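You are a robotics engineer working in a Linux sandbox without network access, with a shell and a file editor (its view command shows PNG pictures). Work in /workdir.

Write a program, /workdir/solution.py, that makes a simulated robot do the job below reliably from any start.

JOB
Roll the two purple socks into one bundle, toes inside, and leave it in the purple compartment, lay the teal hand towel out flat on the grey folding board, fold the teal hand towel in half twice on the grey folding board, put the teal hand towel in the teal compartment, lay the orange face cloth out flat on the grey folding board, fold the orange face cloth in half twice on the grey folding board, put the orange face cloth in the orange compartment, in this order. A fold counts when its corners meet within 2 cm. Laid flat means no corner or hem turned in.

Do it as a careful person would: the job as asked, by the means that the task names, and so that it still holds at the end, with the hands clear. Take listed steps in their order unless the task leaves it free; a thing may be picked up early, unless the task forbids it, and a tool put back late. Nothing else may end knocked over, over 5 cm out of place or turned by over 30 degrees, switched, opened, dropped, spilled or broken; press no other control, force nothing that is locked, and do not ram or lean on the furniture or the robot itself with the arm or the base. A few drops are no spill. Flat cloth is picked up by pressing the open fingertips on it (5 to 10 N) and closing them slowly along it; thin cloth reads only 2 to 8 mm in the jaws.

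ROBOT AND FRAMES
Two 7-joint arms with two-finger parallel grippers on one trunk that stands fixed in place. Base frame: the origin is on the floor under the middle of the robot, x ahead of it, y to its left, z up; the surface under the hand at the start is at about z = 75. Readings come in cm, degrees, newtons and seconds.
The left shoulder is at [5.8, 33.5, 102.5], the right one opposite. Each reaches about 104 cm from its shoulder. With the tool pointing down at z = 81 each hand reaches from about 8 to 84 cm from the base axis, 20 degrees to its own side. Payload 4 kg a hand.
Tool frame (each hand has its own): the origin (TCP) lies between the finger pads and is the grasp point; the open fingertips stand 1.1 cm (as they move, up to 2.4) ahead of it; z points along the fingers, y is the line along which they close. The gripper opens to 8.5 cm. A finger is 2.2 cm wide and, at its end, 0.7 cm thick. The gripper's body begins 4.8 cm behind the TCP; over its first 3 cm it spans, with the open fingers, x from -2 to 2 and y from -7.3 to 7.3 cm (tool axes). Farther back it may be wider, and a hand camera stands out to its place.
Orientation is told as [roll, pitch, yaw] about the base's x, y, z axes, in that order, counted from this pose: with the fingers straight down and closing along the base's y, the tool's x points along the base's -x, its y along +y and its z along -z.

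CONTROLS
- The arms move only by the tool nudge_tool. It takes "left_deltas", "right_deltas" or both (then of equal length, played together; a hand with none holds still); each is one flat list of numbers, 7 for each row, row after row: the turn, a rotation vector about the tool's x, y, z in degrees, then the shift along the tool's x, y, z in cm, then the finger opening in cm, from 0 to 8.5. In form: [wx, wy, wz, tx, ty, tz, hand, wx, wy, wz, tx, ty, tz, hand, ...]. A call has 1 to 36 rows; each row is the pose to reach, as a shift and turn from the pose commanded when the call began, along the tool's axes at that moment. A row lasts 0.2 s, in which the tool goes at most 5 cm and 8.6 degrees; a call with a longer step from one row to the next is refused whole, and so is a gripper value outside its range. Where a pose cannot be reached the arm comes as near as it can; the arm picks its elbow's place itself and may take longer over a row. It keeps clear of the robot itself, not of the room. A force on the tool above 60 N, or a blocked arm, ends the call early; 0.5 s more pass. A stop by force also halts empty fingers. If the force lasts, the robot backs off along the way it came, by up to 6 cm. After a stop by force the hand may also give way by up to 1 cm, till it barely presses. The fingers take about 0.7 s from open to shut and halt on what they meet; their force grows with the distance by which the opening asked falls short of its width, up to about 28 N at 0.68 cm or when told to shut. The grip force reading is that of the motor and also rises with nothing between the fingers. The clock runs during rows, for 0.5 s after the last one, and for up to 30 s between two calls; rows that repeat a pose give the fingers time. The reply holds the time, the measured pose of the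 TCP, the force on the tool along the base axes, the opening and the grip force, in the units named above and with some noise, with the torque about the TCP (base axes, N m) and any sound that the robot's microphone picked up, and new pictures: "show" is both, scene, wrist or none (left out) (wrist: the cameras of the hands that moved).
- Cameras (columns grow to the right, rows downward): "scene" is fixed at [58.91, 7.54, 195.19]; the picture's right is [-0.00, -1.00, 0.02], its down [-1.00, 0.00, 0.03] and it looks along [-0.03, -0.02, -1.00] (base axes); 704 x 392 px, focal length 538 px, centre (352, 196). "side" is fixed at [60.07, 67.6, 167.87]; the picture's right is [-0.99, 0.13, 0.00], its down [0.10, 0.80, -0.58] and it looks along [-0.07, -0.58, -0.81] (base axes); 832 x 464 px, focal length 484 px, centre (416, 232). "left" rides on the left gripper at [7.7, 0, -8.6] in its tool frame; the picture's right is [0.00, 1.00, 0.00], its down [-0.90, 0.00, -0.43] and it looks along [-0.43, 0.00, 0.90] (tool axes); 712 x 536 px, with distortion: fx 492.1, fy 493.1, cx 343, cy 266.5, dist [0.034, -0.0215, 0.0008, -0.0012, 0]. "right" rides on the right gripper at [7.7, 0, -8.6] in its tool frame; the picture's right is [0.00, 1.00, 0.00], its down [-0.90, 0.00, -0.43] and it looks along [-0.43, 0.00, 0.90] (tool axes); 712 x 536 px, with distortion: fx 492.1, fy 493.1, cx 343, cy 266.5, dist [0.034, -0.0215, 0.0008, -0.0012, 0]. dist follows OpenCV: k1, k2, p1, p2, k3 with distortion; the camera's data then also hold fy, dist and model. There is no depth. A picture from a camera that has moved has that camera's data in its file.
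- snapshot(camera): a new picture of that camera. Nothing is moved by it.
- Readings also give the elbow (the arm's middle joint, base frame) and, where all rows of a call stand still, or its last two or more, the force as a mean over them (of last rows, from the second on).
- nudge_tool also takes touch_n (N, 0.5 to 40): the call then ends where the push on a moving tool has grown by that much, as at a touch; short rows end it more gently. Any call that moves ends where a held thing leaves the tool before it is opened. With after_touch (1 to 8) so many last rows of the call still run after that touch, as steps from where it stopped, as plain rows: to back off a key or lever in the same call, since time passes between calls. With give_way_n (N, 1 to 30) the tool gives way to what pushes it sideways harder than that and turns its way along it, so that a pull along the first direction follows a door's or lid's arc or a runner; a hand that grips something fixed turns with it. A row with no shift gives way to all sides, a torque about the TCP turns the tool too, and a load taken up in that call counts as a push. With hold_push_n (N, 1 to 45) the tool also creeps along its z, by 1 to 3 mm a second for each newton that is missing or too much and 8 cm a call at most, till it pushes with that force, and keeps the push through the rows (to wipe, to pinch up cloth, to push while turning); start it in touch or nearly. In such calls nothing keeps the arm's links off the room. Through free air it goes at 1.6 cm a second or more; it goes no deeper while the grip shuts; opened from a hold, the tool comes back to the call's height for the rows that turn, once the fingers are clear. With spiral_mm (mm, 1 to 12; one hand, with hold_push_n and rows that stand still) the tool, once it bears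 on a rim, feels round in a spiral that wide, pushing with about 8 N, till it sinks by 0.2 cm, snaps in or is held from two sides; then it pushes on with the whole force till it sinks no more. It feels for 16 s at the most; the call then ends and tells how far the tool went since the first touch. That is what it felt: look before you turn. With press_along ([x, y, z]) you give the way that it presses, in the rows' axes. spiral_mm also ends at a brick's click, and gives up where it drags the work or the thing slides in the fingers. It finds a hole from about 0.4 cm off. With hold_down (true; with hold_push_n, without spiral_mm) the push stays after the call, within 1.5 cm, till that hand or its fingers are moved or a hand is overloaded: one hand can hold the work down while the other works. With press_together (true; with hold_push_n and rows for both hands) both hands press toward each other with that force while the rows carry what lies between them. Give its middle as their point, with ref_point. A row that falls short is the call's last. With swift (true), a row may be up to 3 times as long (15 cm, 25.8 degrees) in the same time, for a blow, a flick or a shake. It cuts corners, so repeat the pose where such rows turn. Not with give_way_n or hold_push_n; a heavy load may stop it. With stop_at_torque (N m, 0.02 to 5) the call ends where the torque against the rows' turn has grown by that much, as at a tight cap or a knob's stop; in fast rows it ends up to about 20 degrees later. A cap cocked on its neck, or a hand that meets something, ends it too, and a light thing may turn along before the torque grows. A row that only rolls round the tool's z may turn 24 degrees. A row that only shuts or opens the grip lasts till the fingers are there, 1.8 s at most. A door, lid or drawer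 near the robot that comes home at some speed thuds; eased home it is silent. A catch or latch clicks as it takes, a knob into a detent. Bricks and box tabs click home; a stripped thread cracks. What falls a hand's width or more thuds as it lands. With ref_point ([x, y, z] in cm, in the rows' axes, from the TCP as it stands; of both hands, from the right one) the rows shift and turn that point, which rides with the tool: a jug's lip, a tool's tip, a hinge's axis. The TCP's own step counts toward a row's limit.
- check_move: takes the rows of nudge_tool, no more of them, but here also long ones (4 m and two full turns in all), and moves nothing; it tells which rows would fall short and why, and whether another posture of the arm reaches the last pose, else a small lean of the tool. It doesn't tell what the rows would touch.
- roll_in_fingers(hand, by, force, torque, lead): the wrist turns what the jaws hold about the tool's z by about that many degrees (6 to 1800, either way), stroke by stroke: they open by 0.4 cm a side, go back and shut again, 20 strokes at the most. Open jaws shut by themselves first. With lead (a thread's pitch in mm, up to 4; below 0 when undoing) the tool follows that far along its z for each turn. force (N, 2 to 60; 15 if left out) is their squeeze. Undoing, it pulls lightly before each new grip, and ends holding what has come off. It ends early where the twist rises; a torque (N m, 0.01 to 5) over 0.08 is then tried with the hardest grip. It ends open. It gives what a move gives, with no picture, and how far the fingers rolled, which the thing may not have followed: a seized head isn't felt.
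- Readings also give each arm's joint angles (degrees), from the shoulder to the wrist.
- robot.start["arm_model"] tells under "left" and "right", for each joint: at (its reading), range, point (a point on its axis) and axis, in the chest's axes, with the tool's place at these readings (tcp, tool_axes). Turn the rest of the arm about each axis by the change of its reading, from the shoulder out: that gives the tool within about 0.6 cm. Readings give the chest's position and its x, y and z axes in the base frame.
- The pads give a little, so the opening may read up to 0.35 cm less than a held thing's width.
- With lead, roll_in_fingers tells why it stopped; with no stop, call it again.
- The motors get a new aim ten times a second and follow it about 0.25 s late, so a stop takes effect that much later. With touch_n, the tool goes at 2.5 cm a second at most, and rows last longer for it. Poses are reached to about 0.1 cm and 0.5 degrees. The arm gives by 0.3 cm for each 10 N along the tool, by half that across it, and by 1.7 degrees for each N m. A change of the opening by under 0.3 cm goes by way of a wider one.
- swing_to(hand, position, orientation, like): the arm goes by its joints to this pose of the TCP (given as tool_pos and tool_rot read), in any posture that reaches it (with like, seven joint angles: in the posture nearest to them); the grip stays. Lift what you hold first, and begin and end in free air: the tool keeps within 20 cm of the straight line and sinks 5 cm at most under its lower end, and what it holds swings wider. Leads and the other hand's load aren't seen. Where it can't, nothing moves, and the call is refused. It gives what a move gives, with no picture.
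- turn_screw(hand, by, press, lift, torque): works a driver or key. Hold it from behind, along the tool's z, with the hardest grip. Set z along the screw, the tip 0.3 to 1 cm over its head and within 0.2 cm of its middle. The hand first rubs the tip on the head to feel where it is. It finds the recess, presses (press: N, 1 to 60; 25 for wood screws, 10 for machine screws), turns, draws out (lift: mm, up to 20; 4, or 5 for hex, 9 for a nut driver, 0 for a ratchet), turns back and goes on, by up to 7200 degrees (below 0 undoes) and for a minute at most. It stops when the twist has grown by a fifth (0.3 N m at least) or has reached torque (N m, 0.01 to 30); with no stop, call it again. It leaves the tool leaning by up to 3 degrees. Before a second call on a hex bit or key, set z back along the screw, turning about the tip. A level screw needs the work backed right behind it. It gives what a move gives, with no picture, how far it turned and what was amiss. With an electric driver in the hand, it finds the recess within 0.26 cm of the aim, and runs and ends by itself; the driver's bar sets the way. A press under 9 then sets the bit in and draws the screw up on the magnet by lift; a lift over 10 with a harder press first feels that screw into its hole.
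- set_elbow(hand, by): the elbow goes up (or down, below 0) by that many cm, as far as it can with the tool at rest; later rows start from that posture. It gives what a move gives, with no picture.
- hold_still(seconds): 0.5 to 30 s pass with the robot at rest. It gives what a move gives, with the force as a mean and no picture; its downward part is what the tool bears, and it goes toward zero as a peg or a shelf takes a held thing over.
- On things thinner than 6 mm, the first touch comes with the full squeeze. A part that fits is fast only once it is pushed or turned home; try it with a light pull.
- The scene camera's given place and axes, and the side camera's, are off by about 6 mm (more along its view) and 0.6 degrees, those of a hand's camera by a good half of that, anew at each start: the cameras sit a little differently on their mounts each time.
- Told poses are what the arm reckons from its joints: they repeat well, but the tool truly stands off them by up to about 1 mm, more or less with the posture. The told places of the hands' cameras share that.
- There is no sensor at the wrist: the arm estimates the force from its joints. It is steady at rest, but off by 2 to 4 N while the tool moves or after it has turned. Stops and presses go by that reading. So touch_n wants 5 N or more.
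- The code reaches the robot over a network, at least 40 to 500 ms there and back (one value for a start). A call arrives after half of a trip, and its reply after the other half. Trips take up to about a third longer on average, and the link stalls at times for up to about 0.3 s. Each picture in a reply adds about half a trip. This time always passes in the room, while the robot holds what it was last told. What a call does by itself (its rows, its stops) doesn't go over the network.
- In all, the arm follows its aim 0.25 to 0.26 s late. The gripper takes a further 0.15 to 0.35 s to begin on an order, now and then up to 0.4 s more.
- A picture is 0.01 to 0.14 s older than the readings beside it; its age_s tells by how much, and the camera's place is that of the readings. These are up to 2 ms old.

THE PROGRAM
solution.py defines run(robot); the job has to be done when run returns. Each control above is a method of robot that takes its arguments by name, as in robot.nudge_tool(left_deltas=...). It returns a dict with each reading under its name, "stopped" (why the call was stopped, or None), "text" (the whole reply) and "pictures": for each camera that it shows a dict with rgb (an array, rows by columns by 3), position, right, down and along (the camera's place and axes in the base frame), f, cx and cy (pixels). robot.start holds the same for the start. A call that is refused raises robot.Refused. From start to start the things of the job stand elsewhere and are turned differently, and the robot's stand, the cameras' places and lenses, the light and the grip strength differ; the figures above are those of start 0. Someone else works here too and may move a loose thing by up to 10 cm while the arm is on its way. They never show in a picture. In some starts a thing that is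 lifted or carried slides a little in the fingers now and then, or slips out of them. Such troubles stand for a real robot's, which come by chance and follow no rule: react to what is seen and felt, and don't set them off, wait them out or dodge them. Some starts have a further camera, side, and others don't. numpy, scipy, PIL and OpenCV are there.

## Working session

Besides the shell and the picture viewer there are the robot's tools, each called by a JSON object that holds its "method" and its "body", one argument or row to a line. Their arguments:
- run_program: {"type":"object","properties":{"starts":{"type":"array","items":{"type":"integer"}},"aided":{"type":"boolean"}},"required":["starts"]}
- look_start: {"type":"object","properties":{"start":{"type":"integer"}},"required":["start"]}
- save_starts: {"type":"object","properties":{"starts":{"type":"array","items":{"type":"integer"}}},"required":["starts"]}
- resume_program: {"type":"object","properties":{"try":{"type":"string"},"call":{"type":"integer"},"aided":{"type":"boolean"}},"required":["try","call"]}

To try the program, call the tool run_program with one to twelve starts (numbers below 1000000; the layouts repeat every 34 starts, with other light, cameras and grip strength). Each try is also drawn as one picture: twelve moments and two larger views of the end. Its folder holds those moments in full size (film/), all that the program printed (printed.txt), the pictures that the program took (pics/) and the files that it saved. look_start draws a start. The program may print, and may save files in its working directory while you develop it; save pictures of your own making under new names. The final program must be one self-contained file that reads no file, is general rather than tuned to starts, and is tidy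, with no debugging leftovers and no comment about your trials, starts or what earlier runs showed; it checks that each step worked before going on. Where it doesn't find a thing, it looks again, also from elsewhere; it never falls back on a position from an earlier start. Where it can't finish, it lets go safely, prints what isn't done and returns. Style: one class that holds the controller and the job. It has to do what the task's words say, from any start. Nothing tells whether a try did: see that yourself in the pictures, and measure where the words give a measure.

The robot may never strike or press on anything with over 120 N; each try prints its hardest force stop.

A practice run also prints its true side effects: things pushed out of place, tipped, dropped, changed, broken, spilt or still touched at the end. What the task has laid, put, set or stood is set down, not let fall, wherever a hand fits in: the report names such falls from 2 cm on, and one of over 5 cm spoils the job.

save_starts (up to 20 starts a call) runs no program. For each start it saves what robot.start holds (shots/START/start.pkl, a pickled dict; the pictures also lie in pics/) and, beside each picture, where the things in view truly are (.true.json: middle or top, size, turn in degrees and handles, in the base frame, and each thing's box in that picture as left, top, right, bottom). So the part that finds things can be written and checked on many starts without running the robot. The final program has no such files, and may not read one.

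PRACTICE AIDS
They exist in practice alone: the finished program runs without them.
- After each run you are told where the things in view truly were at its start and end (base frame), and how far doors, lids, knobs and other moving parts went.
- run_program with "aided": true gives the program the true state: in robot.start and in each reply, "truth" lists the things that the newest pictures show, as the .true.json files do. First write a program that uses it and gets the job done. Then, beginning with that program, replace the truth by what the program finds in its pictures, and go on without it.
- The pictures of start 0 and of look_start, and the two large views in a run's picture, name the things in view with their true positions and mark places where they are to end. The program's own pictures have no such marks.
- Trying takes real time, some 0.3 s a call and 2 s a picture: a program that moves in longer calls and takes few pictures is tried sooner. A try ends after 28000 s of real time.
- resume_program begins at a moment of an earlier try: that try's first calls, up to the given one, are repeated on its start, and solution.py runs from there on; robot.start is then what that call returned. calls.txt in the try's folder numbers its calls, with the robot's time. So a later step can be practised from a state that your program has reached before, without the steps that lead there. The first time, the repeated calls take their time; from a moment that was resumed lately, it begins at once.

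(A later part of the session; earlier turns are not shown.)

{"method": "run_program", "body": {
  "starts": [40,41,42,43,44,45,46,47,48,49,52,53],
  "aided": true
}}

```text
start 40: the program ran to its end; ended at 838 s after 332 calls; force stops 0; side effects: none; picture: runs/011_start40/film.png
truly, at the start (base frame, cm): purple compartment top [43.9, -50.0, 75.5], turned -90.0 degrees; purple sock middle [49.7, 1.7, 76.5], its own corners (two of the hem, then the upper outer ends) [[36.5, -12.2, 76.8], [57.6, -2.5, 76.3], [58.6, 19.9, 76.4], [50.5, 19.9, 76.7]], the middle of its top edge [47.6, 0.3, 76.4], 100% lying open; purple sock middle [62.5, -4.3, 76.5], its own corners (two of the hem, then the upper outer ends) [[49.3, -18.2, 76.8], [70.4, -8.5, 76.3], [71.4, 13.9, 76.4], [63.3, 13.9, 76.7]], the middle of its top edge [60.4, -5.7, 76.4], 100% lying open; teal hand towel middle [62.5, 34.1, 77.1], its own corners [[50.6, 42.9, 76.2], [53.9, 25.1, 75.7], [68.8, 25.3, 79.9], [70.7, 43.5, 77.6]], 36% lying open; grey folding board top [53.5, -1.2, 76.2], turned -90.0 degrees; teal compartment top [61.1, -41.5, 75.5], turned -90.0 degrees; orange face cloth middle [43.9, 33.6, 77.0], its own corners [[48.6, 41.6, 81.5], [37.7, 42.5, 76.6], [39.1, 28.3, 80.9], [49.4, 25.0, 75.7]], 45% lying open; orange compartment top [43.9, -34.3, 75.5], turned -90.0 degrees; grey folding board middle [53.5, -1.2, 75.6], turned -90.0 degrees; cream wash tray middle [54.0, 34.1, 76.7], turned -88.0 degrees
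truly, at the end (base frame, cm): purple compartment top [43.9, -50.0, 75.5], turned -90.0 degrees; purple sock middle [44.1, -49.8, 78.1], its own corners (two of the hem, then the upper outer ends) [[43.2, -52.2, 77.9], [47.7, -46.3, 80.2], [47.9, -46.3, 75.8], [42.4, -47.8, 75.8]], the middle of its top edge [38.4, -48.0, 79.2], 27% lying open; purple sock middle [42.0, -50.1, 78.4], its own corners (two of the hem, then the upper outer ends) [[40.4, -52.4, 78.3], [45.4, -48.5, 80.1], [47.9, -47.0, 76.4], [41.0, -46.8, 76.4]], the middle of its top edge [36.9, -49.1, 77.2], 21% lying open; teal hand towel middle [61.7, -44.6, 77.4], its own corners [[54.5, -53.3, 76.3], [54.7, -52.6, 77.5], [57.0, -50.5, 75.9], [54.3, -50.8, 76.3]], 24% lying open; grey folding board top [53.5, -1.2, 76.2], turned -90.0 degrees; teal compartment top [61.1, -41.5, 75.5], turned -90.0 degrees; orange face cloth middle [42.5, -33.9, 77.3], its own corners [[36.9, -40.6, 77.0], [36.8, -39.7, 76.1], [37.0, -38.6, 75.9], [37.1, -39.1, 77.8]], 25% lying open; orange compartment top [43.9, -34.3, 75.5], turned -90.0 degrees; cream wash tray middle [54.0, 34.1, 76.7], turned -88.0 degrees; wooden linen sorter middle [52.5, -41.5, 76.6], turned -90.0 degrees; purple end cap middle [58.0, -69.0, 77.4], turned -90.0 degrees; air diffuser middle [45.0, -69.0, 76.9], turned -90.0 degrees; folded grey t-shirt middle [42.1, 70.0, 78.1], turned -89.0 degrees; folded grey t-shirt middle [41.6, 69.4, 76.0], turned -91.0 degrees

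start 41: the program ran to its end; ended at 1142 s after 415 calls; force stops 0; side effects: none; picture: runs/011_start41/film.png
truly, at the start (base frame, cm): purple compartment top [53.9, -40.0, 75.5], turned -90.0 degrees; purple sock middle [59.7, 11.7, 76.5], its own corners (two of the hem, then the upper outer ends) [[46.5, -2.2, 76.8], [67.6, 7.5, 76.3], [68.6, 29.9, 76.4], [60.5, 29.9, 76.7]], the middle of its top edge [57.6, 10.3, 76.4], 100% lying open; purple sock middle [72.5, 5.7, 76.5], its own corners (two of the hem, then the upper outer ends) [[59.3, -8.2, 76.8], [80.4, 1.5, 76.3], [81.4, 23.9, 76.4], [73.3, 23.9, 76.7]], the middle of its top edge [70.4, 4.3, 76.4], 100% lying open; teal hand towel middle [70.2, 44.9, 77.1], its own corners [[58.7, 54.3, 76.2], [61.1, 36.4, 75.7], [76.0, 35.9, 79.9], [78.8, 53.9, 77.6]], 36% lying open; grey folding board top [63.5, 8.8, 76.2], turned -90.0 degrees; teal compartment top [71.1, -31.5, 75.5], turned -90.0 degrees; orange face cloth middle [51.6, 45.3, 77.0], its own corners [[56.7, 53.1, 81.5], [45.8, 54.5, 76.6], [46.5, 40.2, 80.9], [56.7, 36.5, 75.7]], 44% lying open; orange compartment top [53.9, -24.3, 75.5], turned -90.0 degrees; cream wash tray middle [61.7, 45.3, 76.7], turned -91.0 degrees; wooden linen sorter middle [62.5, -31.5, 76.6], turned -90.0 degrees; grey folding board middle [63.5, 8.8, 75.6], turned -90.0 degrees
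truly, at the end (base frame, cm): purple compartment top [53.6, -39.9, 75.5], turned -90.0 degrees; purple sock middle [53.4, -38.9, 78.4], its own corners (two of the hem, then the upper outer ends) [[51.4, -38.3, 80.5], [58.8, -38.0, 81.8], [58.8, -35.0, 76.1], [52.2, -33.6, 77.2]], the middle of its top edge [49.6, -36.4, 79.1], 27% lying open; purple sock middle [52.3, -38.9, 78.2], its own corners (two of the hem, then the upper outer ends) [[50.4, -39.3, 79.0], [57.1, -38.0, 79.7], [57.2, -34.8, 77.1], [52.7, -35.1, 76.2]], the middle of its top edge [48.0, -37.1, 78.4], 20% lying open; teal hand towel middle [71.5, -37.4, 77.4], its own corners [[64.6, -44.8, 77.2], [64.8, -44.3, 76.6], [64.6, -44.4, 75.9], [65.1, -42.8, 75.9]], 23% lying open; grey folding board top [63.5, 8.8, 76.2], turned -90.0 degrees; teal compartment top [70.8, -31.5, 75.5], turned -90.0 degrees; orange face cloth middle [53.9, -23.7, 77.4], its own corners [[51.7, -29.9, 75.9], [48.7, -29.9, 76.7], [47.3, -30.5, 77.5], [47.6, -28.8, 78.4]], 26% lying open; orange compartment top [53.7, -24.2, 75.5], turned -90.0 degrees; cream wash tray middle [61.7, 45.3, 76.7], turned -91.0 degrees; wooden linen sorter middle [62.2, -31.5, 76.6], turned -90.0 degrees; air diffuser middle [55.0, -59.0, 76.9], turned -90.0 degrees; folded grey t-shirt middle [52.1, 80.0, 78.1], turned -89.0 degrees; folded grey t-shirt middle [51.6, 79.4, 76.0], turned -91.0 degrees; purple end cap middle [68.0, -59.0, 77.4], turned -90.0 degrees

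start 42: the program ran to its end; ended at 1114 s after 389 calls; force stops 0; side effects: none; picture: runs/011_start42/film.png
truly, at the start (base frame, cm): purple compartment top [48.9, -50.0, 75.5], turned -90.0 degrees; purple sock middle [53.8, 1.5, 76.5], its own corners (two of the hem, then the upper outer ends) [[40.8, -12.6, 76.8], [61.7, -2.5, 76.3], [62.2, 19.9, 76.4], [54.1, 19.7, 76.7]], the middle of its top edge [51.7, 0.1, 76.4], 100% lying open; purple sock middle [66.7, -4.2, 76.5], its own corners (two of the hem, then the upper outer ends) [[53.8, -18.4, 76.8], [74.6, -8.3, 76.3], [75.2, 14.1, 76.4], [67.1, 14.0, 76.7]], the middle of its top edge [64.6, -5.6, 76.4], 100% lying open; teal hand towel middle [65.9, 32.3, 77.1], its own corners [[54.3, 41.4, 76.2], [57.1, 23.5, 75.7], [72.0, 23.3, 79.9], [74.4, 41.4, 77.6]], 36% lying open; grey folding board top [57.6, -1.3, 76.2], turned -89.0 degrees; teal compartment top [66.1, -41.5, 75.5], turned -90.0 degrees; orange face cloth middle [47.4, 32.3, 77.0], its own corners [[52.3, 40.2, 81.5], [41.4, 41.4, 76.6], [42.4, 27.1, 80.9], [52.6, 23.6, 75.7]], 43% lying open; orange compartment top [48.9, -34.3, 75.5], turned -90.0 degrees; grey folding board middle [57.6, -1.3, 75.6], turned -89.0 degrees; cream wash tray middle [57.5, 32.5, 76.7], turned -90.0 degrees; wooden linen sorter middle [57.5, -41.5, 76.6], turned -90.0 degrees
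truly, at the end (base frame, cm): purple compartment top [48.9, -50.0, 75.5], turned -90.0 degrees; purple sock middle [48.9, -50.4, 77.7], its own corners (two of the hem, then the upper outer ends) [[47.1, -48.5, 77.7], [51.6, -44.0, 75.7], [53.1, -48.4, 75.9], [47.0, -48.1, 76.2]], the middle of its top edge [44.5, -49.8, 76.9], 26% lying open; purple sock middle [47.5, -51.0, 77.8], its own corners (two of the hem, then the upper outer ends) [[46.5, -49.5, 77.8], [52.1, -47.9, 76.9], [52.1, -49.2, 76.3], [44.8, -48.9, 76.1]], the middle of its top edge [43.4, -50.9, 77.6], 21% lying open; teal hand towel middle [67.0, -44.2, 77.7], its own corners [[65.9, -53.8, 75.9], [61.7, -53.1, 76.5], [60.9, -54.2, 77.5], [60.0, -53.9, 77.7]], 22% lying open; grey folding board top [57.6, -1.3, 76.2], turned -89.0 degrees; teal compartment top [66.1, -41.5, 75.5], turned -90.0 degrees; orange face cloth middle [50.0, -34.6, 77.4], its own corners [[43.1, -41.2, 75.9], [42.4, -40.2, 76.8], [46.7, -29.2, 75.9], [43.1, -39.1, 76.0]], 28% lying open; orange compartment top [48.9, -34.3, 75.5], turned -90.0 degrees; wooden linen sorter middle [57.5, -41.5, 76.6], turned -90.0 degrees; cream wash tray middle [57.5, 32.5, 76.7], turned -90.0 degrees; air diffuser middle [50.0, -69.0, 76.9], turned -90.0 degrees; purple end cap middle [63.0, -69.0, 77.4], turned -90.0 degrees; folded grey t-shirt middle [47.1, 70.0, 78.1], turned -89.0 degrees; folded grey t-shirt middle [46.6, 69.4, 76.0], turned -91.0 degrees

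start 43: the program ran to its end; ended at 901 s after 312 calls; force stops 0; side effects: none; picture: runs/011_start43/film.png
truly, at the start (base frame, cm): purple compartment top [43.9, -45.0, 75.5], turned -90.0 degrees; purple sock middle [49.7, 6.7, 76.5], its own corners (two of the hem, then the upper outer ends) [[36.5, -7.2, 76.8], [57.6, 2.5, 76.3], [58.6, 24.9, 76.4], [50.5, 24.9, 76.7]], the middle of its top edge [47.6, 5.3, 76.4], 100% lying open; purple sock middle [62.5, 0.7, 76.5], its own corners (two of the hem, then the upper outer ends) [[49.3, -13.2, 76.8], [70.4, -3.5, 76.3], [71.4, 18.9, 76.4], [63.3, 18.9, 76.7]], the middle of its top edge [60.4, -0.7, 76.4], 100% lying open; teal hand towel middle [62.8, 36.9, 77.1], its own corners [[51.5, 46.4, 76.2], [53.7, 28.5, 75.7], [68.6, 27.8, 79.9], [71.6, 45.8, 77.6]], 36% lying open; grey folding board top [53.5, 3.8, 76.2], turned -90.0 degrees; teal compartment top [61.1, -36.5, 75.5], turned -90.0 degrees; orange face cloth middle [44.3, 37.6, 77.0], its own corners [[49.4, 45.3, 81.5], [38.6, 46.8, 76.6], [39.1, 32.5, 80.9], [49.2, 28.7, 75.7]], 45% lying open; orange compartment top [43.9, -29.3, 75.5], turned -90.0 degrees; grey folding board middle [53.5, 3.8, 75.6], turned -90.0 degrees; cream wash tray middle [54.4, 37.4, 76.7], turned -92.0 degrees; wooden linen sorter middle [52.5, -36.5, 76.6], turned -90.0 degrees
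truly, at the end (base frame, cm): purple compartment top [43.9, -45.0, 75.5], turned -90.0 degrees; purple sock middle [43.1, -43.5, 78.0], its own corners (two of the hem, then the upper outer ends) [[40.2, -42.8, 76.2], [47.0, -40.4, 77.6], [48.2, -46.9, 75.8], [41.8, -48.9, 76.2]], the middle of its top edge [37.7, -41.7, 77.0], 32% lying open; purple sock middle [42.9, -44.2, 78.5], its own corners (two of the hem, then the upper outer ends) [[41.3, -43.4, 77.2], [47.9, -44.9, 77.0], [45.7, -44.9, 75.9], [39.8, -48.7, 76.0]], the middle of its top edge [39.0, -44.4, 79.1], 19% lying open; teal hand towel middle [61.4, -40.3, 77.4], its own corners [[54.7, -48.7, 76.9], [55.1, -49.0, 76.3], [54.7, -48.2, 75.9], [56.1, -46.3, 75.9]], 24% lying open; grey folding board top [53.5, 3.8, 76.2], turned -90.0 degrees; teal compartment top [61.1, -36.5, 75.5], turned -90.0 degrees; orange face cloth middle [43.8, -29.3, 77.5], its own corners [[38.9, -35.2, 76.3], [39.5, -33.7, 75.9], [37.2, -34.5, 77.7], [37.6, -35.8, 76.8]], 25% lying open; orange compartment top [43.9, -29.3, 75.5], turned -90.0 degrees; wooden linen sorter middle [52.5, -36.5, 76.6], turned -90.0 degrees; cream wash tray middle [54.4, 37.4, 76.7], turned -92.0 degrees; purple end cap middle [58.0, -64.0, 77.4], turned -90.0 degrees; air diffuser middle [45.0, -64.0, 76.9], turned -90.0 degrees; folded grey t-shirt middle [42.1, 75.0, 78.1], turned -89.0 degrees; folded grey t-shirt middle [41.6, 74.4, 76.0], turned -91.0 degrees

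start 44: the program ran to its end; ended at 629 s after 205 calls; force stops 0; side effects: none; picture: runs/011_start44/film.png
truly, at the start (base frame, cm): purple compartment top [53.9, -45.0, 75.5], turned -90.0 degrees; purple sock middle [59.7, 6.7, 76.5], its own corners (two of the hem, then the upper outer ends) [[46.5, -7.2, 76.8], [67.6, 2.5, 76.3], [68.6, 24.9, 76.4], [60.5, 24.9, 76.7]], the middle of its top edge [57.6, 5.3, 76.4], 100% lying open; purple sock middle [72.5, 0.7, 76.5], its own corners (two of the hem, then the upper outer ends) [[59.3, -13.2, 76.8], [80.4, -3.5, 76.3], [81.4, 18.9, 76.4], [73.3, 18.9, 76.7]], the middle of its top edge [70.4, -0.7, 76.4], 100% lying open; teal hand towel middle [71.0, 37.8, 77.1], its own corners [[60.5, 48.1, 76.2], [61.2, 30.1, 75.7], [76.0, 28.3, 79.9], [80.4, 46.0, 77.6]], 36% lying open; grey folding board top [63.5, 3.8, 76.2], turned -90.0 degrees; teal compartment top [71.1, -36.5, 75.5], turned -90.0 degrees; orange face cloth middle [52.6, 39.9, 77.0], its own corners [[58.3, 47.2, 81.5], [47.6, 49.6, 76.6], [47.0, 35.3, 80.9], [56.8, 30.6, 75.7]], 45% lying open; orange compartment top [53.9, -29.3, 75.5], turned -90.0 degrees; cream wash tray middle [62.6, 38.9, 76.7], turned -96.0 degrees; grey folding board middle [63.5, 3.8, 75.6], turned -90.0 degrees
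truly, at the end (base frame, cm): purple compartment top [53.8, -44.9, 75.5], turned -90.0 degrees; purple sock middle [54.1, -45.0, 78.0], its own corners (two of the hem, then the upper outer ends) [[52.1, -46.0, 78.3], [56.7, -39.6, 76.4], [59.9, -45.1, 75.8], [53.8, -43.6, 75.7]], the middle of its top edge [49.7, -45.2, 75.7], 27% lying open; purple sock middle [52.2, -45.6, 77.8], its own corners (two of the hem, then the upper outer ends) [[49.8, -46.4, 77.3], [55.3, -42.3, 77.8], [58.5, -43.0, 76.0], [52.0, -44.4, 75.7]], the middle of its top edge [47.1, -46.1, 76.7], 22% lying open; teal hand towel middle [71.5, -41.4, 77.4], its own corners [[64.0, -48.9, 76.5], [65.2, -50.4, 75.9], [65.1, -48.7, 75.9], [66.8, -47.5, 76.0]], 24% lying open; grey folding board top [63.5, 3.8, 76.2], turned -90.0 degrees; teal compartment top [71.0, -36.5, 75.5], turned -90.0 degrees; orange face cloth middle [53.2, -29.5, 77.3], its own corners [[46.9, -36.5, 77.3], [47.8, -35.3, 75.9], [48.8, -33.7, 75.9], [47.6, -34.9, 78.1]], 25% lying open; orange compartment top [53.8, -29.2, 75.5], turned -90.0 degrees; cream wash tray middle [62.6, 39.0, 76.7], turned -96.0 degrees; wooden linen sorter middle [62.4, -36.5, 76.6], turned -90.0 degrees; air diffuser middle [55.0, -64.0, 76.9], turned -90.0 degrees; folded grey t-shirt middle [52.1, 75.0, 78.1], turned -89.0 degrees; folded grey t-shirt middle [51.6, 74.4, 76.0], turned -91.0 degrees; purple end cap middle [68.0, -64.0, 77.4], turned -90.0 degrees

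start 45: the program ran to its end; ended at 961 s after 320 calls; force stops 0; side effects: none; picture: runs/011_start45/film.png
truly, at the start (base frame, cm): purple compartment top [58.9, -45.0, 75.5], turned -90.0 degrees; purple sock middle [64.0, 6.5, 76.5], its own corners (two of the hem, then the upper outer ends) [[50.5, -7.1, 76.8], [71.7, 2.1, 76.3], [73.2, 24.5, 76.4], [65.1, 24.6, 76.7]], the middle of its top edge [61.9, 5.1, 76.4], 100% lying open; purple sock middle [76.7, 0.3, 76.5], its own corners (two of the hem, then the upper outer ends) [[63.2, -13.4, 76.8], [84.4, -4.1, 76.3], [85.9, 18.2, 76.4], [77.8, 18.4, 76.7]], the middle of its top edge [74.5, -1.1, 76.4], 100% lying open; teal hand towel middle [74.1, 38.0, 77.1], its own corners [[62.1, 46.6, 76.2], [65.6, 28.9, 75.7], [80.5, 29.3, 79.9], [82.2, 47.5, 77.6]], 35% lying open; grey folding board top [67.7, 3.5, 76.2], turned -91.0 degrees; teal compartment top [76.1, -36.5, 75.5], turned -90.0 degrees; orange face cloth middle [55.6, 37.3, 77.0], its own corners [[60.1, 45.3, 81.5], [49.2, 46.1, 76.6], [50.7, 31.9, 80.9], [61.1, 28.7, 75.7]], 44% lying open; orange compartment top [58.9, -29.3, 75.5], turned -90.0 degrees; cream wash tray middle [65.6, 37.9, 76.7], turned -88.0 degrees; grey folding board middle [67.7, 3.5, 75.6], turned -91.0 degrees
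truly, at the end (base frame, cm): purple compartment top [58.9, -45.0, 75.5], turned -90.0 degrees; purple sock middle [58.9, -44.6, 78.3], its own corners (two of the hem, then the upper outer ends) [[56.6, -44.6, 79.7], [62.3, -39.6, 79.2], [63.2, -41.1, 75.9], [56.8, -41.0, 76.0]], the middle of its top edge [54.1, -42.7, 78.7], 28% lying open; purple sock middle [57.2, -44.8, 78.0], its own corners (two of the hem, then the upper outer ends) [[55.0, -46.0, 78.4], [61.3, -45.9, 79.5], [62.6, -41.0, 75.8], [55.4, -39.7, 76.4]], the middle of its top edge [52.3, -43.4, 78.0], 23% lying open; teal hand towel middle [77.1, -41.2, 77.4], its own corners [[69.9, -50.2, 77.1], [70.4, -50.2, 76.4], [71.3, -48.8, 76.2], [72.4, -48.4, 75.9]], 24% lying open; grey folding board top [67.7, 3.5, 76.2], turned -91.0 degrees; teal compartment top [76.1, -36.5, 75.5], turned -90.0 degrees; orange face cloth middle [59.3, -29.9, 77.4], its own corners [[51.2, -34.5, 76.7], [54.2, -35.7, 76.0], [69.2, -27.6, 79.8], [52.2, -36.3, 75.9]], 29% lying open; orange compartment top [58.9, -29.3, 75.5], turned -90.0 degrees; cream wash tray middle [65.6, 37.9, 76.7], turned -88.0 degrees; wooden linen sorter middle [67.5, -36.5, 76.6], turned -90.0 degrees; air diffuser middle [60.0, -64.0, 76.9], turned -90.0 degrees; folded grey t-shirt middle [57.1, 75.0, 78.1], turned -89.0 degrees; folded grey t-shirt middle [56.6, 74.4, 76.0], turned -91.0 degrees; purple end cap middle [73.0, -64.0, 77.4], turned -90.0 degrees

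start 46: the program ran to its end; ended at 1069 s after 377 calls; force stops 0; side effects: none; picture: runs/011_start46/film.png
truly, at the start (base frame, cm): purple compartment top [58.9, -45.0, 75.5], turned -90.0 degrees; purple sock middle [64.7, 6.7, 76.5], its own corners (two of the hem, then the upper outer ends) [[51.5, -7.2, 76.8], [72.6, 2.5, 76.3], [73.6, 24.9, 76.4], [65.5, 24.9, 76.7]], the middle of its top edge [62.6, 5.3, 76.4], 100% lying open; purple sock middle [77.5, 0.7, 76.5], its own corners (two of the hem, then the upper outer ends) [[64.3, -13.2, 76.8], [85.4, -3.5, 76.3], [86.4, 18.9, 76.4], [78.3, 18.9, 76.7]], the middle of its top edge [75.4, -0.7, 76.4], 100% lying open; teal hand towel middle [77.6, 40.0, 77.1], its own corners [[65.7, 48.7, 76.2], [69.0, 30.9, 75.7], [83.9, 31.3, 79.9], [85.7, 49.4, 77.6]], 36% lying open; grey folding board top [68.5, 3.8, 76.2], turned -90.0 degrees; teal compartment top [76.1, -36.5, 75.5], turned -90.0 degrees; orange face cloth middle [59.0, 39.3, 77.0], its own corners [[63.7, 47.4, 81.5], [52.7, 48.2, 76.6], [54.2, 34.0, 80.9], [64.6, 30.8, 75.7]], 45% lying open; orange compartment top [58.9, -29.3, 75.5], turned -90.0 degrees; cream wash tray middle [69.1, 39.9, 76.7], turned -88.0 degrees; grey folding board middle [68.5, 3.8, 75.6], turned -90.0 degrees; folded grey t-shirt middle [57.1, 75.0, 78.1], turned -89.0 degrees
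truly, at the end (base frame, cm): purple compartment top [58.9, -45.0, 75.5], turned -90.0 degrees; purple sock middle [58.3, -44.6, 78.0], its own corners (two of the hem, then the upper outer ends) [[56.1, -43.9, 79.1], [63.5, -41.0, 78.2], [62.4, -42.8, 76.4], [57.4, -42.7, 76.2]], the middle of its top edge [54.1, -41.3, 77.4], 24% lying open; purple sock middle [56.5, -44.6, 78.0], its own corners (two of the hem, then the upper outer ends) [[54.8, -44.9, 79.3], [61.8, -43.0, 78.7], [62.3, -43.7, 76.4], [55.1, -42.9, 75.7]], the middle of its top edge [52.5, -41.8, 77.9], 21% lying open; teal hand towel middle [78.1, -39.6, 77.7], its own corners [[69.7, -49.6, 78.0], [70.1, -49.4, 76.9], [70.4, -48.0, 76.0], [84.1, -42.6, 76.0]], 24% lying open; grey folding board top [68.5, 3.8, 76.2], turned -90.0 degrees; teal compartment top [76.1, -36.5, 75.5], turned -90.0 degrees; orange face cloth middle [58.8, -28.7, 77.5], its own corners [[53.7, -35.2, 77.1], [55.0, -34.4, 76.2], [52.7, -34.1, 78.5], [53.4, -35.6, 78.1]], 25% lying open; orange compartment top [58.9, -29.3, 75.5], turned -90.0 degrees; wooden linen sorter middle [67.5, -36.5, 76.6], turned -90.0 degrees; cream wash tray middle [69.1, 39.9, 76.7], turned -88.0 degrees; air diffuser middle [60.0, -64.0, 76.9], turned -90.0 degrees; folded grey t-shirt middle [57.1, 75.0, 78.1], turned -89.0 degrees; folded grey t-shirt middle [56.6, 74.4, 76.0], turned -91.0 degrees; purple end cap middle [73.0, -64.0, 77.4], turned -90.0 degrees

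start 47: the program ran to its end; ended at 705 s after 252 calls; force stops 0; side effects: none; picture: runs/011_start47/film.png
truly, at the start (base frame, cm): purple compartment top [53.9, -50.0, 75.5], turned -90.0 degrees; purple sock middle [59.7, 1.7, 76.5], its own corners (two of the hem, then the upper outer ends) [[46.5, -12.2, 76.8], [67.6, -2.5, 76.3], [68.6, 19.9, 76.4], [60.5, 19.9, 76.7]], the middle of its top edge [57.6, 0.3, 76.4], 100% lying open; purple sock middle [72.5, -4.3, 76.5], its own corners (two of the hem, then the upper outer ends) [[59.3, -18.2, 76.8], [80.4, -8.5, 76.3], [81.4, 13.9, 76.4], [73.3, 13.9, 76.7]], the middle of its top edge [70.4, -5.7, 76.4], 100% lying open; teal hand towel middle [71.0, 34.4, 77.1], its own corners [[59.8, 43.9, 76.2], [61.8, 26.0, 75.7], [76.7, 25.2, 79.9], [79.9, 43.2, 77.6]], 36% lying open; grey folding board top [63.5, -1.2, 76.2], turned -90.0 degrees; teal compartment top [71.1, -41.5, 75.5], turned -90.0 degrees; orange face cloth middle [52.5, 35.1, 77.0], its own corners [[57.7, 42.8, 81.5], [46.9, 44.5, 76.6], [47.3, 30.2, 80.9], [57.4, 26.2, 75.7]], 44% lying open; orange compartment top [53.9, -34.3, 75.5], turned -90.0 degrees; cream wash tray middle [62.6, 34.9, 76.7], turned -92.0 degrees; grey folding board middle [63.5, -1.2, 75.6], turned -90.0 degrees
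truly, at the end (base frame, cm): purple compartment top [52.9, -49.4, 75.5], turned -91.0 degrees; purple sock middle [53.0, -49.6, 77.9], its own corners (two of the hem, then the upper outer ends) [[51.0, -51.8, 77.9], [56.8, -45.0, 77.1], [56.4, -47.0, 76.9], [50.1, -46.4, 76.0]], the middle of its top edge [48.3, -47.1, 78.5], 25% lying open; purple sock middle [51.4, -49.2, 78.6], its own corners (two of the hem, then the upper outer ends) [[49.7, -49.4, 80.1], [56.3, -47.2, 78.6], [55.2, -47.1, 76.4], [48.1, -48.0, 76.4]], the middle of its top edge [47.4, -47.8, 80.7], 20% lying open; teal hand towel middle [70.0, -45.6, 77.4], its own corners [[62.3, -54.5, 75.9], [63.7, -54.6, 76.9], [65.0, -51.3, 75.9], [63.2, -52.4, 75.9]], 25% lying open; grey folding board top [63.5, -1.2, 76.2], turned -90.0 degrees; teal compartment top [70.3, -41.3, 75.5], turned -91.0 degrees; orange face cloth middle [53.7, -34.6, 77.4], its own corners [[48.5, -40.2, 76.2], [49.5, -39.0, 75.9], [48.9, -40.2, 78.0], [47.5, -41.5, 78.3]], 28% lying open; orange compartment top [53.3, -33.7, 75.5], turned -91.0 degrees; wooden linen sorter middle [61.7, -41.1, 76.6], turned -91.0 degrees; cream wash tray middle [62.6, 34.9, 76.7], turned -92.0 degrees; air diffuser middle [55.0, -69.0, 76.9], turned -90.0 degrees; folded grey t-shirt middle [52.1, 70.0, 78.1], turned -89.0 degrees; purple end cap middle [68.0, -69.0, 77.4], turned -90.0 degrees; folded grey t-shirt middle [51.6, 69.4, 76.0], turned -91.0 degrees

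start 48: the program ran to its end; ended at 1039 s after 376 calls; force stops 0; side effects: none; picture: runs/011_start48/film.png
truly, at the start (base frame, cm): purple compartment top [43.9, -45.0, 75.5], turned -90.0 degrees; purple sock middle [49.7, 6.7, 76.5], its own corners (two of the hem, then the upper outer ends) [[36.5, -7.2, 76.8], [57.6, 2.5, 76.3], [58.6, 24.9, 76.4], [50.5, 24.9, 76.7]], the middle of its top edge [47.6, 5.3, 76.4], 100% lying open; purple sock middle [62.5, 0.7, 76.5], its own corners (two of the hem, then the upper outer ends) [[49.3, -13.2, 76.8], [70.4, -3.5, 76.3], [71.4, 18.9, 76.4], [63.3, 18.9, 76.7]], the middle of its top edge [60.4, -0.7, 76.4], 100% lying open; teal hand towel middle [59.0, 38.0, 77.1], its own corners [[47.2, 46.8, 76.2], [50.4, 29.0, 75.7], [65.3, 29.2, 79.9], [67.3, 47.4, 77.6]], 36% lying open; grey folding board top [53.5, 3.8, 76.2], turned -90.0 degrees; teal compartment top [61.1, -36.5, 75.5], turned -90.0 degrees; orange face cloth middle [40.5, 37.5, 77.0], its own corners [[45.2, 45.5, 81.5], [34.2, 46.4, 76.6], [35.6, 32.2, 80.9], [45.9, 28.9, 75.7]], 44% lying open; orange compartment top [43.9, -29.3, 75.5], turned -90.0 degrees; grey folding board middle [53.5, 3.8, 75.6], turned -90.0 degrees; cream wash tray middle [50.6, 38.0, 76.7], turned -88.0 degrees; wooden linen sorter middle [52.5, -36.5, 76.6], turned -90.0 degrees
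truly, at the end (base frame, cm): purple compartment top [43.9, -45.0, 75.5], turned -90.0 degrees; purple sock middle [43.5, -45.6, 77.9], its own corners (two of the hem, then the upper outer ends) [[40.8, -44.1, 78.2], [47.6, -40.3, 76.8], [47.9, -42.7, 76.0], [41.2, -42.9, 75.8]], the middle of its top edge [39.6, -44.1, 76.1], 27% lying open; purple sock middle [42.0, -46.0, 77.7], its own corners (two of the hem, then the upper outer ends) [[39.3, -45.0, 77.6], [46.7, -43.9, 78.1], [46.6, -43.9, 76.2], [42.6, -43.7, 76.2]], the middle of its top edge [38.0, -44.1, 75.8], 22% lying open; teal hand towel middle [61.5, -39.6, 77.4], its own corners [[57.2, -47.3, 75.9], [55.6, -47.0, 75.9], [55.7, -49.0, 76.0], [55.5, -48.4, 77.0]], 24% lying open; grey folding board top [53.5, 3.8, 76.2], turned -90.0 degrees; teal compartment top [61.1, -36.5, 75.5], turned -90.0 degrees; orange face cloth middle [43.1, -28.2, 77.5], its own corners [[37.7, -35.0, 78.0], [39.4, -32.5, 76.3], [37.9, -33.3, 76.5], [36.6, -34.7, 76.6]], 25% lying open; orange compartment top [43.9, -29.3, 75.5], turned -90.0 degrees; cream wash tray middle [50.6, 38.0, 76.7], turned -88.0 degrees; wooden linen sorter middle [52.5, -36.5, 76.6], turned -90.0 degrees; purple end cap middle [58.0, -64.0, 77.4], turned -90.0 degrees; air diffuser middle [45.0, -64.0, 76.9], turned -90.0 degrees; folded grey t-shirt middle [42.1, 75.0, 78.1], turned -89.0 degrees; folded grey t-shirt middle [41.6, 74.4, 76.0], turned -91.0 degrees

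start 49: the program ran to its end; ended at 191 s after 60 calls; force stops 0; side effects: none; picture: runs/011_start49/film.png
truly, at the start (base frame, cm): purple compartment top [53.9, -45.0, 75.5], turned -90.0 degrees; purple sock middle [59.7, 6.7, 76.5], its own corners (two of the hem, then the upper outer ends) [[46.5, -7.2, 76.8], [67.6, 2.5, 76.3], [68.6, 24.9, 76.4], [60.5, 24.9, 76.7]], the middle of its top edge [57.6, 5.3, 76.4], 100% lying open; purple sock middle [72.5, 0.7, 76.5], its own corners (two of the hem, then the upper outer ends) [[59.3, -13.2, 76.8], [80.4, -3.5, 76.3], [81.4, 18.9, 76.4], [73.3, 18.9, 76.7]], the middle of its top edge [70.4, -0.7, 76.4], 100% lying open; teal hand towel middle [70.6, 37.5, 77.1], its own corners [[58.7, 46.4, 76.2], [62.0, 28.6, 75.7], [76.9, 28.8, 79.9], [78.8, 46.9, 77.6]], 36% lying open; grey folding board top [63.5, 3.8, 76.2], turned -90.0 degrees; teal compartment top [71.1, -36.5, 75.5], turned -90.0 degrees; orange face cloth middle [52.0, 37.1, 77.0], its own corners [[56.7, 45.1, 81.5], [45.8, 46.0, 76.6], [47.2, 31.8, 80.9], [57.5, 28.5, 75.7]], 45% lying open; orange compartment top [53.9, -29.3, 75.5], turned -90.0 degrees; grey folding board middle [63.5, 3.8, 75.6], turned -90.0 degrees; cream wash tray middle [62.1, 37.5, 76.7], turned -88.0 degrees; wooden linen sorter middle [62.5, -36.5, 76.6], turned -90.0 degrees
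truly, at the end (base frame, cm): purple compartment top [53.9, -45.0, 75.5], turned -90.0 degrees; purple sock middle [58.8, 12.6, 78.3], its own corners (two of the hem, then the upper outer ends) [[58.7, 13.4, 80.3], [63.4, 18.0, 77.8], [60.6, 12.0, 76.4], [53.0, 10.0, 76.6]], the middle of its top edge [54.5, 16.1, 78.2], 38% lying open; purple sock middle [57.2, 13.0, 78.0], its own corners (two of the hem, then the upper outer ends) [[55.5, 14.2, 77.5], [61.5, 17.7, 78.1], [59.3, 12.4, 76.3], [53.8, 12.1, 76.3]], the middle of its top edge [52.8, 14.7, 78.4], 28% lying open; teal hand towel middle [70.6, 37.5, 77.1], its own corners [[58.7, 46.4, 76.2], [62.0, 28.6, 75.7], [76.9, 28.8, 79.9], [78.8, 46.9, 77.6]], 36% lying open; grey folding board top [63.5, 3.8, 76.2], turned -90.0 degrees; teal compartment top [71.1, -36.5, 75.5], turned -90.0 degrees; orange face cloth middle [52.0, 37.1, 77.0], its own corners [[56.7, 45.1, 81.5], [45.8, 46.0, 76.6], [47.2, 31.8, 80.9], [57.5, 28.5, 75.7]], 45% lying open; orange compartment top [53.9, -29.3, 75.5], turned -90.0 degrees; cream wash tray middle [62.1, 37.5, 76.7], turned -88.0 degrees; wooden linen sorter middle [62.5, -36.5, 76.6], turned -90.0 degrees; air diffuser middle [55.0, -64.0, 76.9], turned -90.0 degrees; folded grey t-shirt middle [52.1, 75.0, 78.1], turned -89.0 degrees; folded grey t-shirt middle [51.6, 74.4, 76.0], turned -91.0 degrees; purple end cap middle [68.0, -64.0, 77.4], turned -90.0 degrees
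Stopped: the controller broke the call off; the robot may have moved. Not done: the purple socks, the teal hand towel, the orange face cloth.

start 52: the program ran to its end; ended at 1293 s after 432 calls; force stops 0; side effects: none; picture: runs/011_start52/film.png
truly, at the start (base frame, cm): purple compartment top [43.9, -40.0, 75.5], turned -90.0 degrees; purple sock middle [49.7, 11.7, 76.5], its own corners (two of the hem, then the upper outer ends) [[36.5, -2.2, 76.8], [57.6, 7.5, 76.3], [58.6, 29.9, 76.4], [50.5, 29.9, 76.7]], the middle of its top edge [47.6, 10.3, 76.4], 100% lying open; purple sock middle [62.5, 5.7, 76.5], its own corners (two of the hem, then the upper outer ends) [[49.3, -8.2, 76.8], [70.4, 1.5, 76.3], [71.4, 23.9, 76.4], [63.3, 23.9, 76.7]], the middle of its top edge [60.4, 4.3, 76.4], 100% lying open; teal hand towel middle [62.7, 45.2, 77.1], its own corners [[51.1, 54.3, 76.2], [53.9, 36.5, 75.7], [68.8, 36.3, 79.9], [71.2, 54.3, 77.6]], 36% lying open; grey folding board top [53.5, 8.8, 76.2], turned -90.0 degrees; teal compartment top [61.1, -31.5, 75.5], turned -90.0 degrees; orange face cloth middle [44.2, 45.3, 77.0], its own corners [[49.1, 53.1, 81.5], [38.2, 54.4, 76.6], [39.1, 40.1, 80.9], [49.4, 36.5, 75.7]], 44% lying open; orange compartment top [43.9, -24.3, 75.5], turned -90.0 degrees; cream wash tray middle [54.3, 45.4, 76.7], turned -90.0 degrees; grey folding board middle [53.5, 8.8, 75.6], turned -90.0 degrees; wooden linen sorter middle [52.5, -31.5, 76.6], turned -90.0 degrees
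truly, at the end (base frame, cm): purple compartment top [43.1, -39.7, 75.5], turned -90.0 degrees; purple sock middle [42.3, -38.7, 78.1], its own corners (two of the hem, then the upper outer ends) [[39.7, -39.0, 78.3], [44.4, -35.3, 76.9], [48.1, -41.4, 75.8], [41.5, -42.4, 75.7]], the middle of its top edge [37.8, -39.3, 75.7], 31% lying open; purple sock middle [40.8, -39.3, 78.0], its own corners (two of the hem, then the upper outer ends) [[38.9, -39.1, 78.0], [44.4, -37.9, 78.6], [46.9, -39.6, 75.9], [40.2, -40.0, 75.7]], the middle of its top edge [35.8, -38.9, 75.9], 22% lying open; teal hand towel middle [61.5, -34.8, 77.4], its own corners [[54.2, -43.7, 77.1], [55.6, -44.5, 76.2], [55.3, -42.9, 75.9], [57.6, -43.1, 75.9]], 24% lying open; grey folding board top [53.5, 8.8, 76.2], turned -90.0 degrees; teal compartment top [60.3, -31.3, 75.5], turned -90.0 degrees; orange face cloth middle [42.2, -24.2, 77.4], its own corners [[35.8, -29.9, 76.1], [35.7, -29.1, 75.9], [36.8, -27.7, 75.9], [36.4, -29.0, 77.6]], 25% lying open; orange compartment top [43.1, -24.0, 75.5], turned -90.0 degrees; wooden linen sorter middle [51.7, -31.3, 76.6], turned -90.0 degrees; cream wash tray middle [54.3, 45.4, 76.7], turned -90.0 degrees; purple end cap middle [58.0, -59.0, 77.4], turned -90.0 degrees; air diffuser middle [45.0, -59.0, 76.9], turned -90.0 degrees; folded grey t-shirt middle [42.1, 80.0, 78.1], turned -89.0 degrees; folded grey t-shirt middle [41.6, 79.4, 76.0], turned -91.0 degrees

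start 53: the program ran to its end; ended at 964 s after 346 calls; force stops 0; side effects: none; picture: runs/011_start53/film.png
truly, at the start (base frame, cm): purple compartment top [53.9, -35.0, 75.5], turned -90.0 degrees; purple sock middle [59.7, 16.7, 76.5], its own corners (two of the hem, then the upper outer ends) [[46.5, 2.8, 76.8], [67.6, 12.5, 76.3], [68.6, 34.9, 76.4], [60.5, 34.9, 76.7]], the middle of its top edge [57.6, 15.3, 76.4], 100% lying open; purple sock middle [72.5, 10.7, 76.5], its own corners (two of the hem, then the upper outer ends) [[59.3, -3.2, 76.8], [80.4, 6.5, 76.3], [81.4, 28.9, 76.4], [73.3, 28.9, 76.7]], the middle of its top edge [70.4, 9.3, 76.4], 100% lying open; teal hand towel middle [70.4, 49.7, 77.1], its own corners [[59.0, 59.1, 76.2], [61.4, 41.2, 75.7], [76.3, 40.7, 79.9], [79.1, 58.7, 77.6]], 36% lying open; grey folding board top [63.5, 13.8, 76.2], turned -90.0 degrees; teal compartment top [71.1, -26.5, 75.5], turned -90.0 degrees; orange face cloth middle [51.9, 50.1, 77.0], its own corners [[56.9, 57.9, 81.5], [46.0, 59.3, 76.6], [46.7, 45.0, 80.9], [56.9, 41.3, 75.7]], 45% lying open; orange compartment top [53.9, -19.3, 75.5], turned -90.0 degrees; cream wash tray middle [62.0, 50.1, 76.7], turned -91.0 degrees; grey folding board middle [63.5, 13.8, 75.6], turned -90.0 degrees
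truly, at the end (base frame, cm): purple compartment top [53.9, -35.0, 75.5], turned -90.0 degrees; purple sock middle [52.6, -36.8, 77.7], its own corners (two of the hem, then the upper outer ends) [[55.3, -37.3, 75.9], [47.4, -34.6, 77.7], [48.1, -34.0, 80.4], [54.8, -33.6, 80.6]], the middle of its top edge [56.7, -34.2, 78.3], 29% lying open; purple sock middle [54.2, -36.4, 77.4], its own corners (two of the hem, then the upper outer ends) [[56.7, -36.2, 77.2], [48.5, -33.2, 77.9], [50.7, -37.9, 79.2], [57.6, -37.6, 78.5]], the middle of its top edge [57.7, -32.1, 76.5], 28% lying open; teal hand towel middle [71.2, -30.1, 77.6], its own corners [[65.4, -37.4, 77.3], [64.9, -38.2, 76.4], [65.0, -37.8, 75.9], [67.1, -37.0, 75.9]], 24% lying open; grey folding board top [63.8, 13.9, 76.2], turned -89.0 degrees; teal compartment top [71.1, -26.5, 75.5], turned -90.0 degrees; orange face cloth middle [53.0, -19.6, 77.4], its own corners [[47.6, -26.1, 76.8], [46.9, -25.3, 75.9], [48.4, -24.4, 75.9], [47.7, -25.1, 78.4]], 25% lying open; orange compartment top [53.9, -19.3, 75.5], turned -90.0 degrees; wooden linen sorter middle [62.5, -26.5, 76.6], turned -90.0 degrees; cream wash tray middle [62.0, 50.1, 76.7], turned -91.0 degrees; air diffuser middle [55.0, -54.0, 76.9], turned -90.0 degrees; folded grey t-shirt middle [52.1, 85.0, 78.1], turned -89.0 degrees; folded grey t-shirt middle [51.6, 84.4, 76.0], turned -91.0 degrees; purple end cap middle [68.0, -54.0, 77.4], turned -90.0 degrees
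```

```bash
cd /workdir/runs; for d in 011_*; do echo "$d: $(grep -E 'CLOTH|FLAT|DONE|STOWERR|F2ERR|Traceback' $d/log.txt | sed -E 's/^\[ *([0-9]+)\.[0-9] +[0-9]+ #([0-9]+)\] /\1#\2 /; s/ P .*//; s/F2ERR .*spread ([0-9.]+).*/f\1/; s/STOWERR (True|False).*spread ([0-9.]+).*/S\2\1/; s/^[0-9#]+ (f|S)/\1/; s/ (teal|orange)//' | tr '\n' ' ')"; done; tail -5 011_start49/log.txt | cut -c1-250; tail -3 011_start49/calls.txt | cut -c1-400; tail -1 011_start52/log.txt
```

```text
011_start40: 185#71 CLOTH 239#91 FLAT 448#182 FLAT f3.25 f3.09 S3.75True 563#228 DONE 563#228 CLOTH 750#296 FLAT f2.16 f1.60 S2.00True 836#331 DONE 
011_start41: 191#66 CLOTH 620#214 FLAT f1.82 S2.06True 711#247 DONE 711#247 CLOTH 815#285 FLAT f4.92 f7.95 f12.13 1050#378 FLAT f2.21 f1.87 f2.31 S4.44True 1140#414 DONE 
011_start42: 218#71 CLOTH 330#109 FLAT f3.83 606#202 FLAT f2.18 f1.39 S5.90True 714#243 DONE 714#243 CLOTH 863#295 FLAT f2.02 1025#355 FLAT f2.40 f2.24 S12.52True 1112#388 DONE 
011_start43: 270#84 CLOTH 438#140 FLAT 598#203 FLAT f2.20 S2.88True 699#239 DONE 699#239 CLOTH 805#275 FLAT f3.23 f2.31 S2.83True 898#311 DONE 
011_start44: 234#67 CLOTH 319#96 FLAT f3.05 f2.96 f3.05 S3.31True 416#132 DONE 416#132 CLOTH 554#178 FLAT f2.47 S3.39True 627#204 DONE 
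011_start45: 206#67 CLOTH 360#114 FLAT f1.50 f1.63 f2.19 S3.08True 468#153 DONE 468#153 CLOTH 637#211 FLAT f4.20 f4.09 827#272 FLAT f18.92 S19.28True 958#319 DONE 
011_start46: 201#65 CLOTH 536#175 FLAT f1.30 S16.02True 638#214 DONE 638#214 CLOTH 815#278 FLAT 935#325 FLAT 985#345 FLAT f2.40 f1.02 S2.32True 1066#376 DONE 
011_start47: 200#66 CLOTH 328#113 FLAT f2.55 f3.67 f3.85 f3.92 S4.11True 465#166 DONE 465#166 CLOTH 600#212 FLAT f3.85 f3.18 S3.20True 703#251 DONE 
011_start48: 207#67 CLOTH 313#105 FLAT f3.57 f3.40 f3.30 600#204 FLAT f2.00 f3.02 f2.20 f2.10 S2.27True 694#240 DONE 694#240 CLOTH 920#326 FLAT f4.21 f3.40 S3.56True 1037#375 DONE 
011_start49: 
011_start52: 265#75 CLOTH 984#333 FLAT f2.51 S3.45True 1074#361 DONE 1074#361 CLOTH 1194#398 FLAT f3.06 f2.78 S2.42True 1290#431 DONE 
011_start53: 331#109 CLOTH 488#165 FLAT f2.35 f2.35 S2.51True 574#196 DONE 574#196 CLOTH 875#309 FLAT f1.88 f2.22 S1.88True 962#345 DONE 
[184.0 2105 #56]  . nudge  7 l [-3.9  9.6 10.6] F [-1  2 -1] o6.08 j 29,44,17,74,-13,62,-16
[187.0 2114 #57]  . nudge swift 9 l [-11.5  36.4  26.8] F [ 2  5 -2] o8.48 j -59,50,-79,75,24,85,77 9 r [-11.4 -36.3  26.9] F [ 2 -3  2] o8.53 j -51,38,-64,81,9,75,81
[189.7 2118 #58]  . swing hand,position,orientation,like 0 l [-11.4  36.2  26.9] F [ 1  3 -1] o8.48 j -43,33,-35,75,-6,82,103
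[190.7 2120 #59]  . nudge  2 l [-11.4  36.3  26.9] F [ 3  1 -1] o8.48 j -44,32,-35,76,-6,81,104 2 r [-11.3 -36.3  26.9] F [ 2 -2  1] o8.53 j -50,39,-64,81,9,76,81
[190.7 2120 #59] END
57 187.0 s nudge_tool
58 189.7 s swing_to
59 190.7 s nudge_tool
[1292.7 6336 #432] END
```

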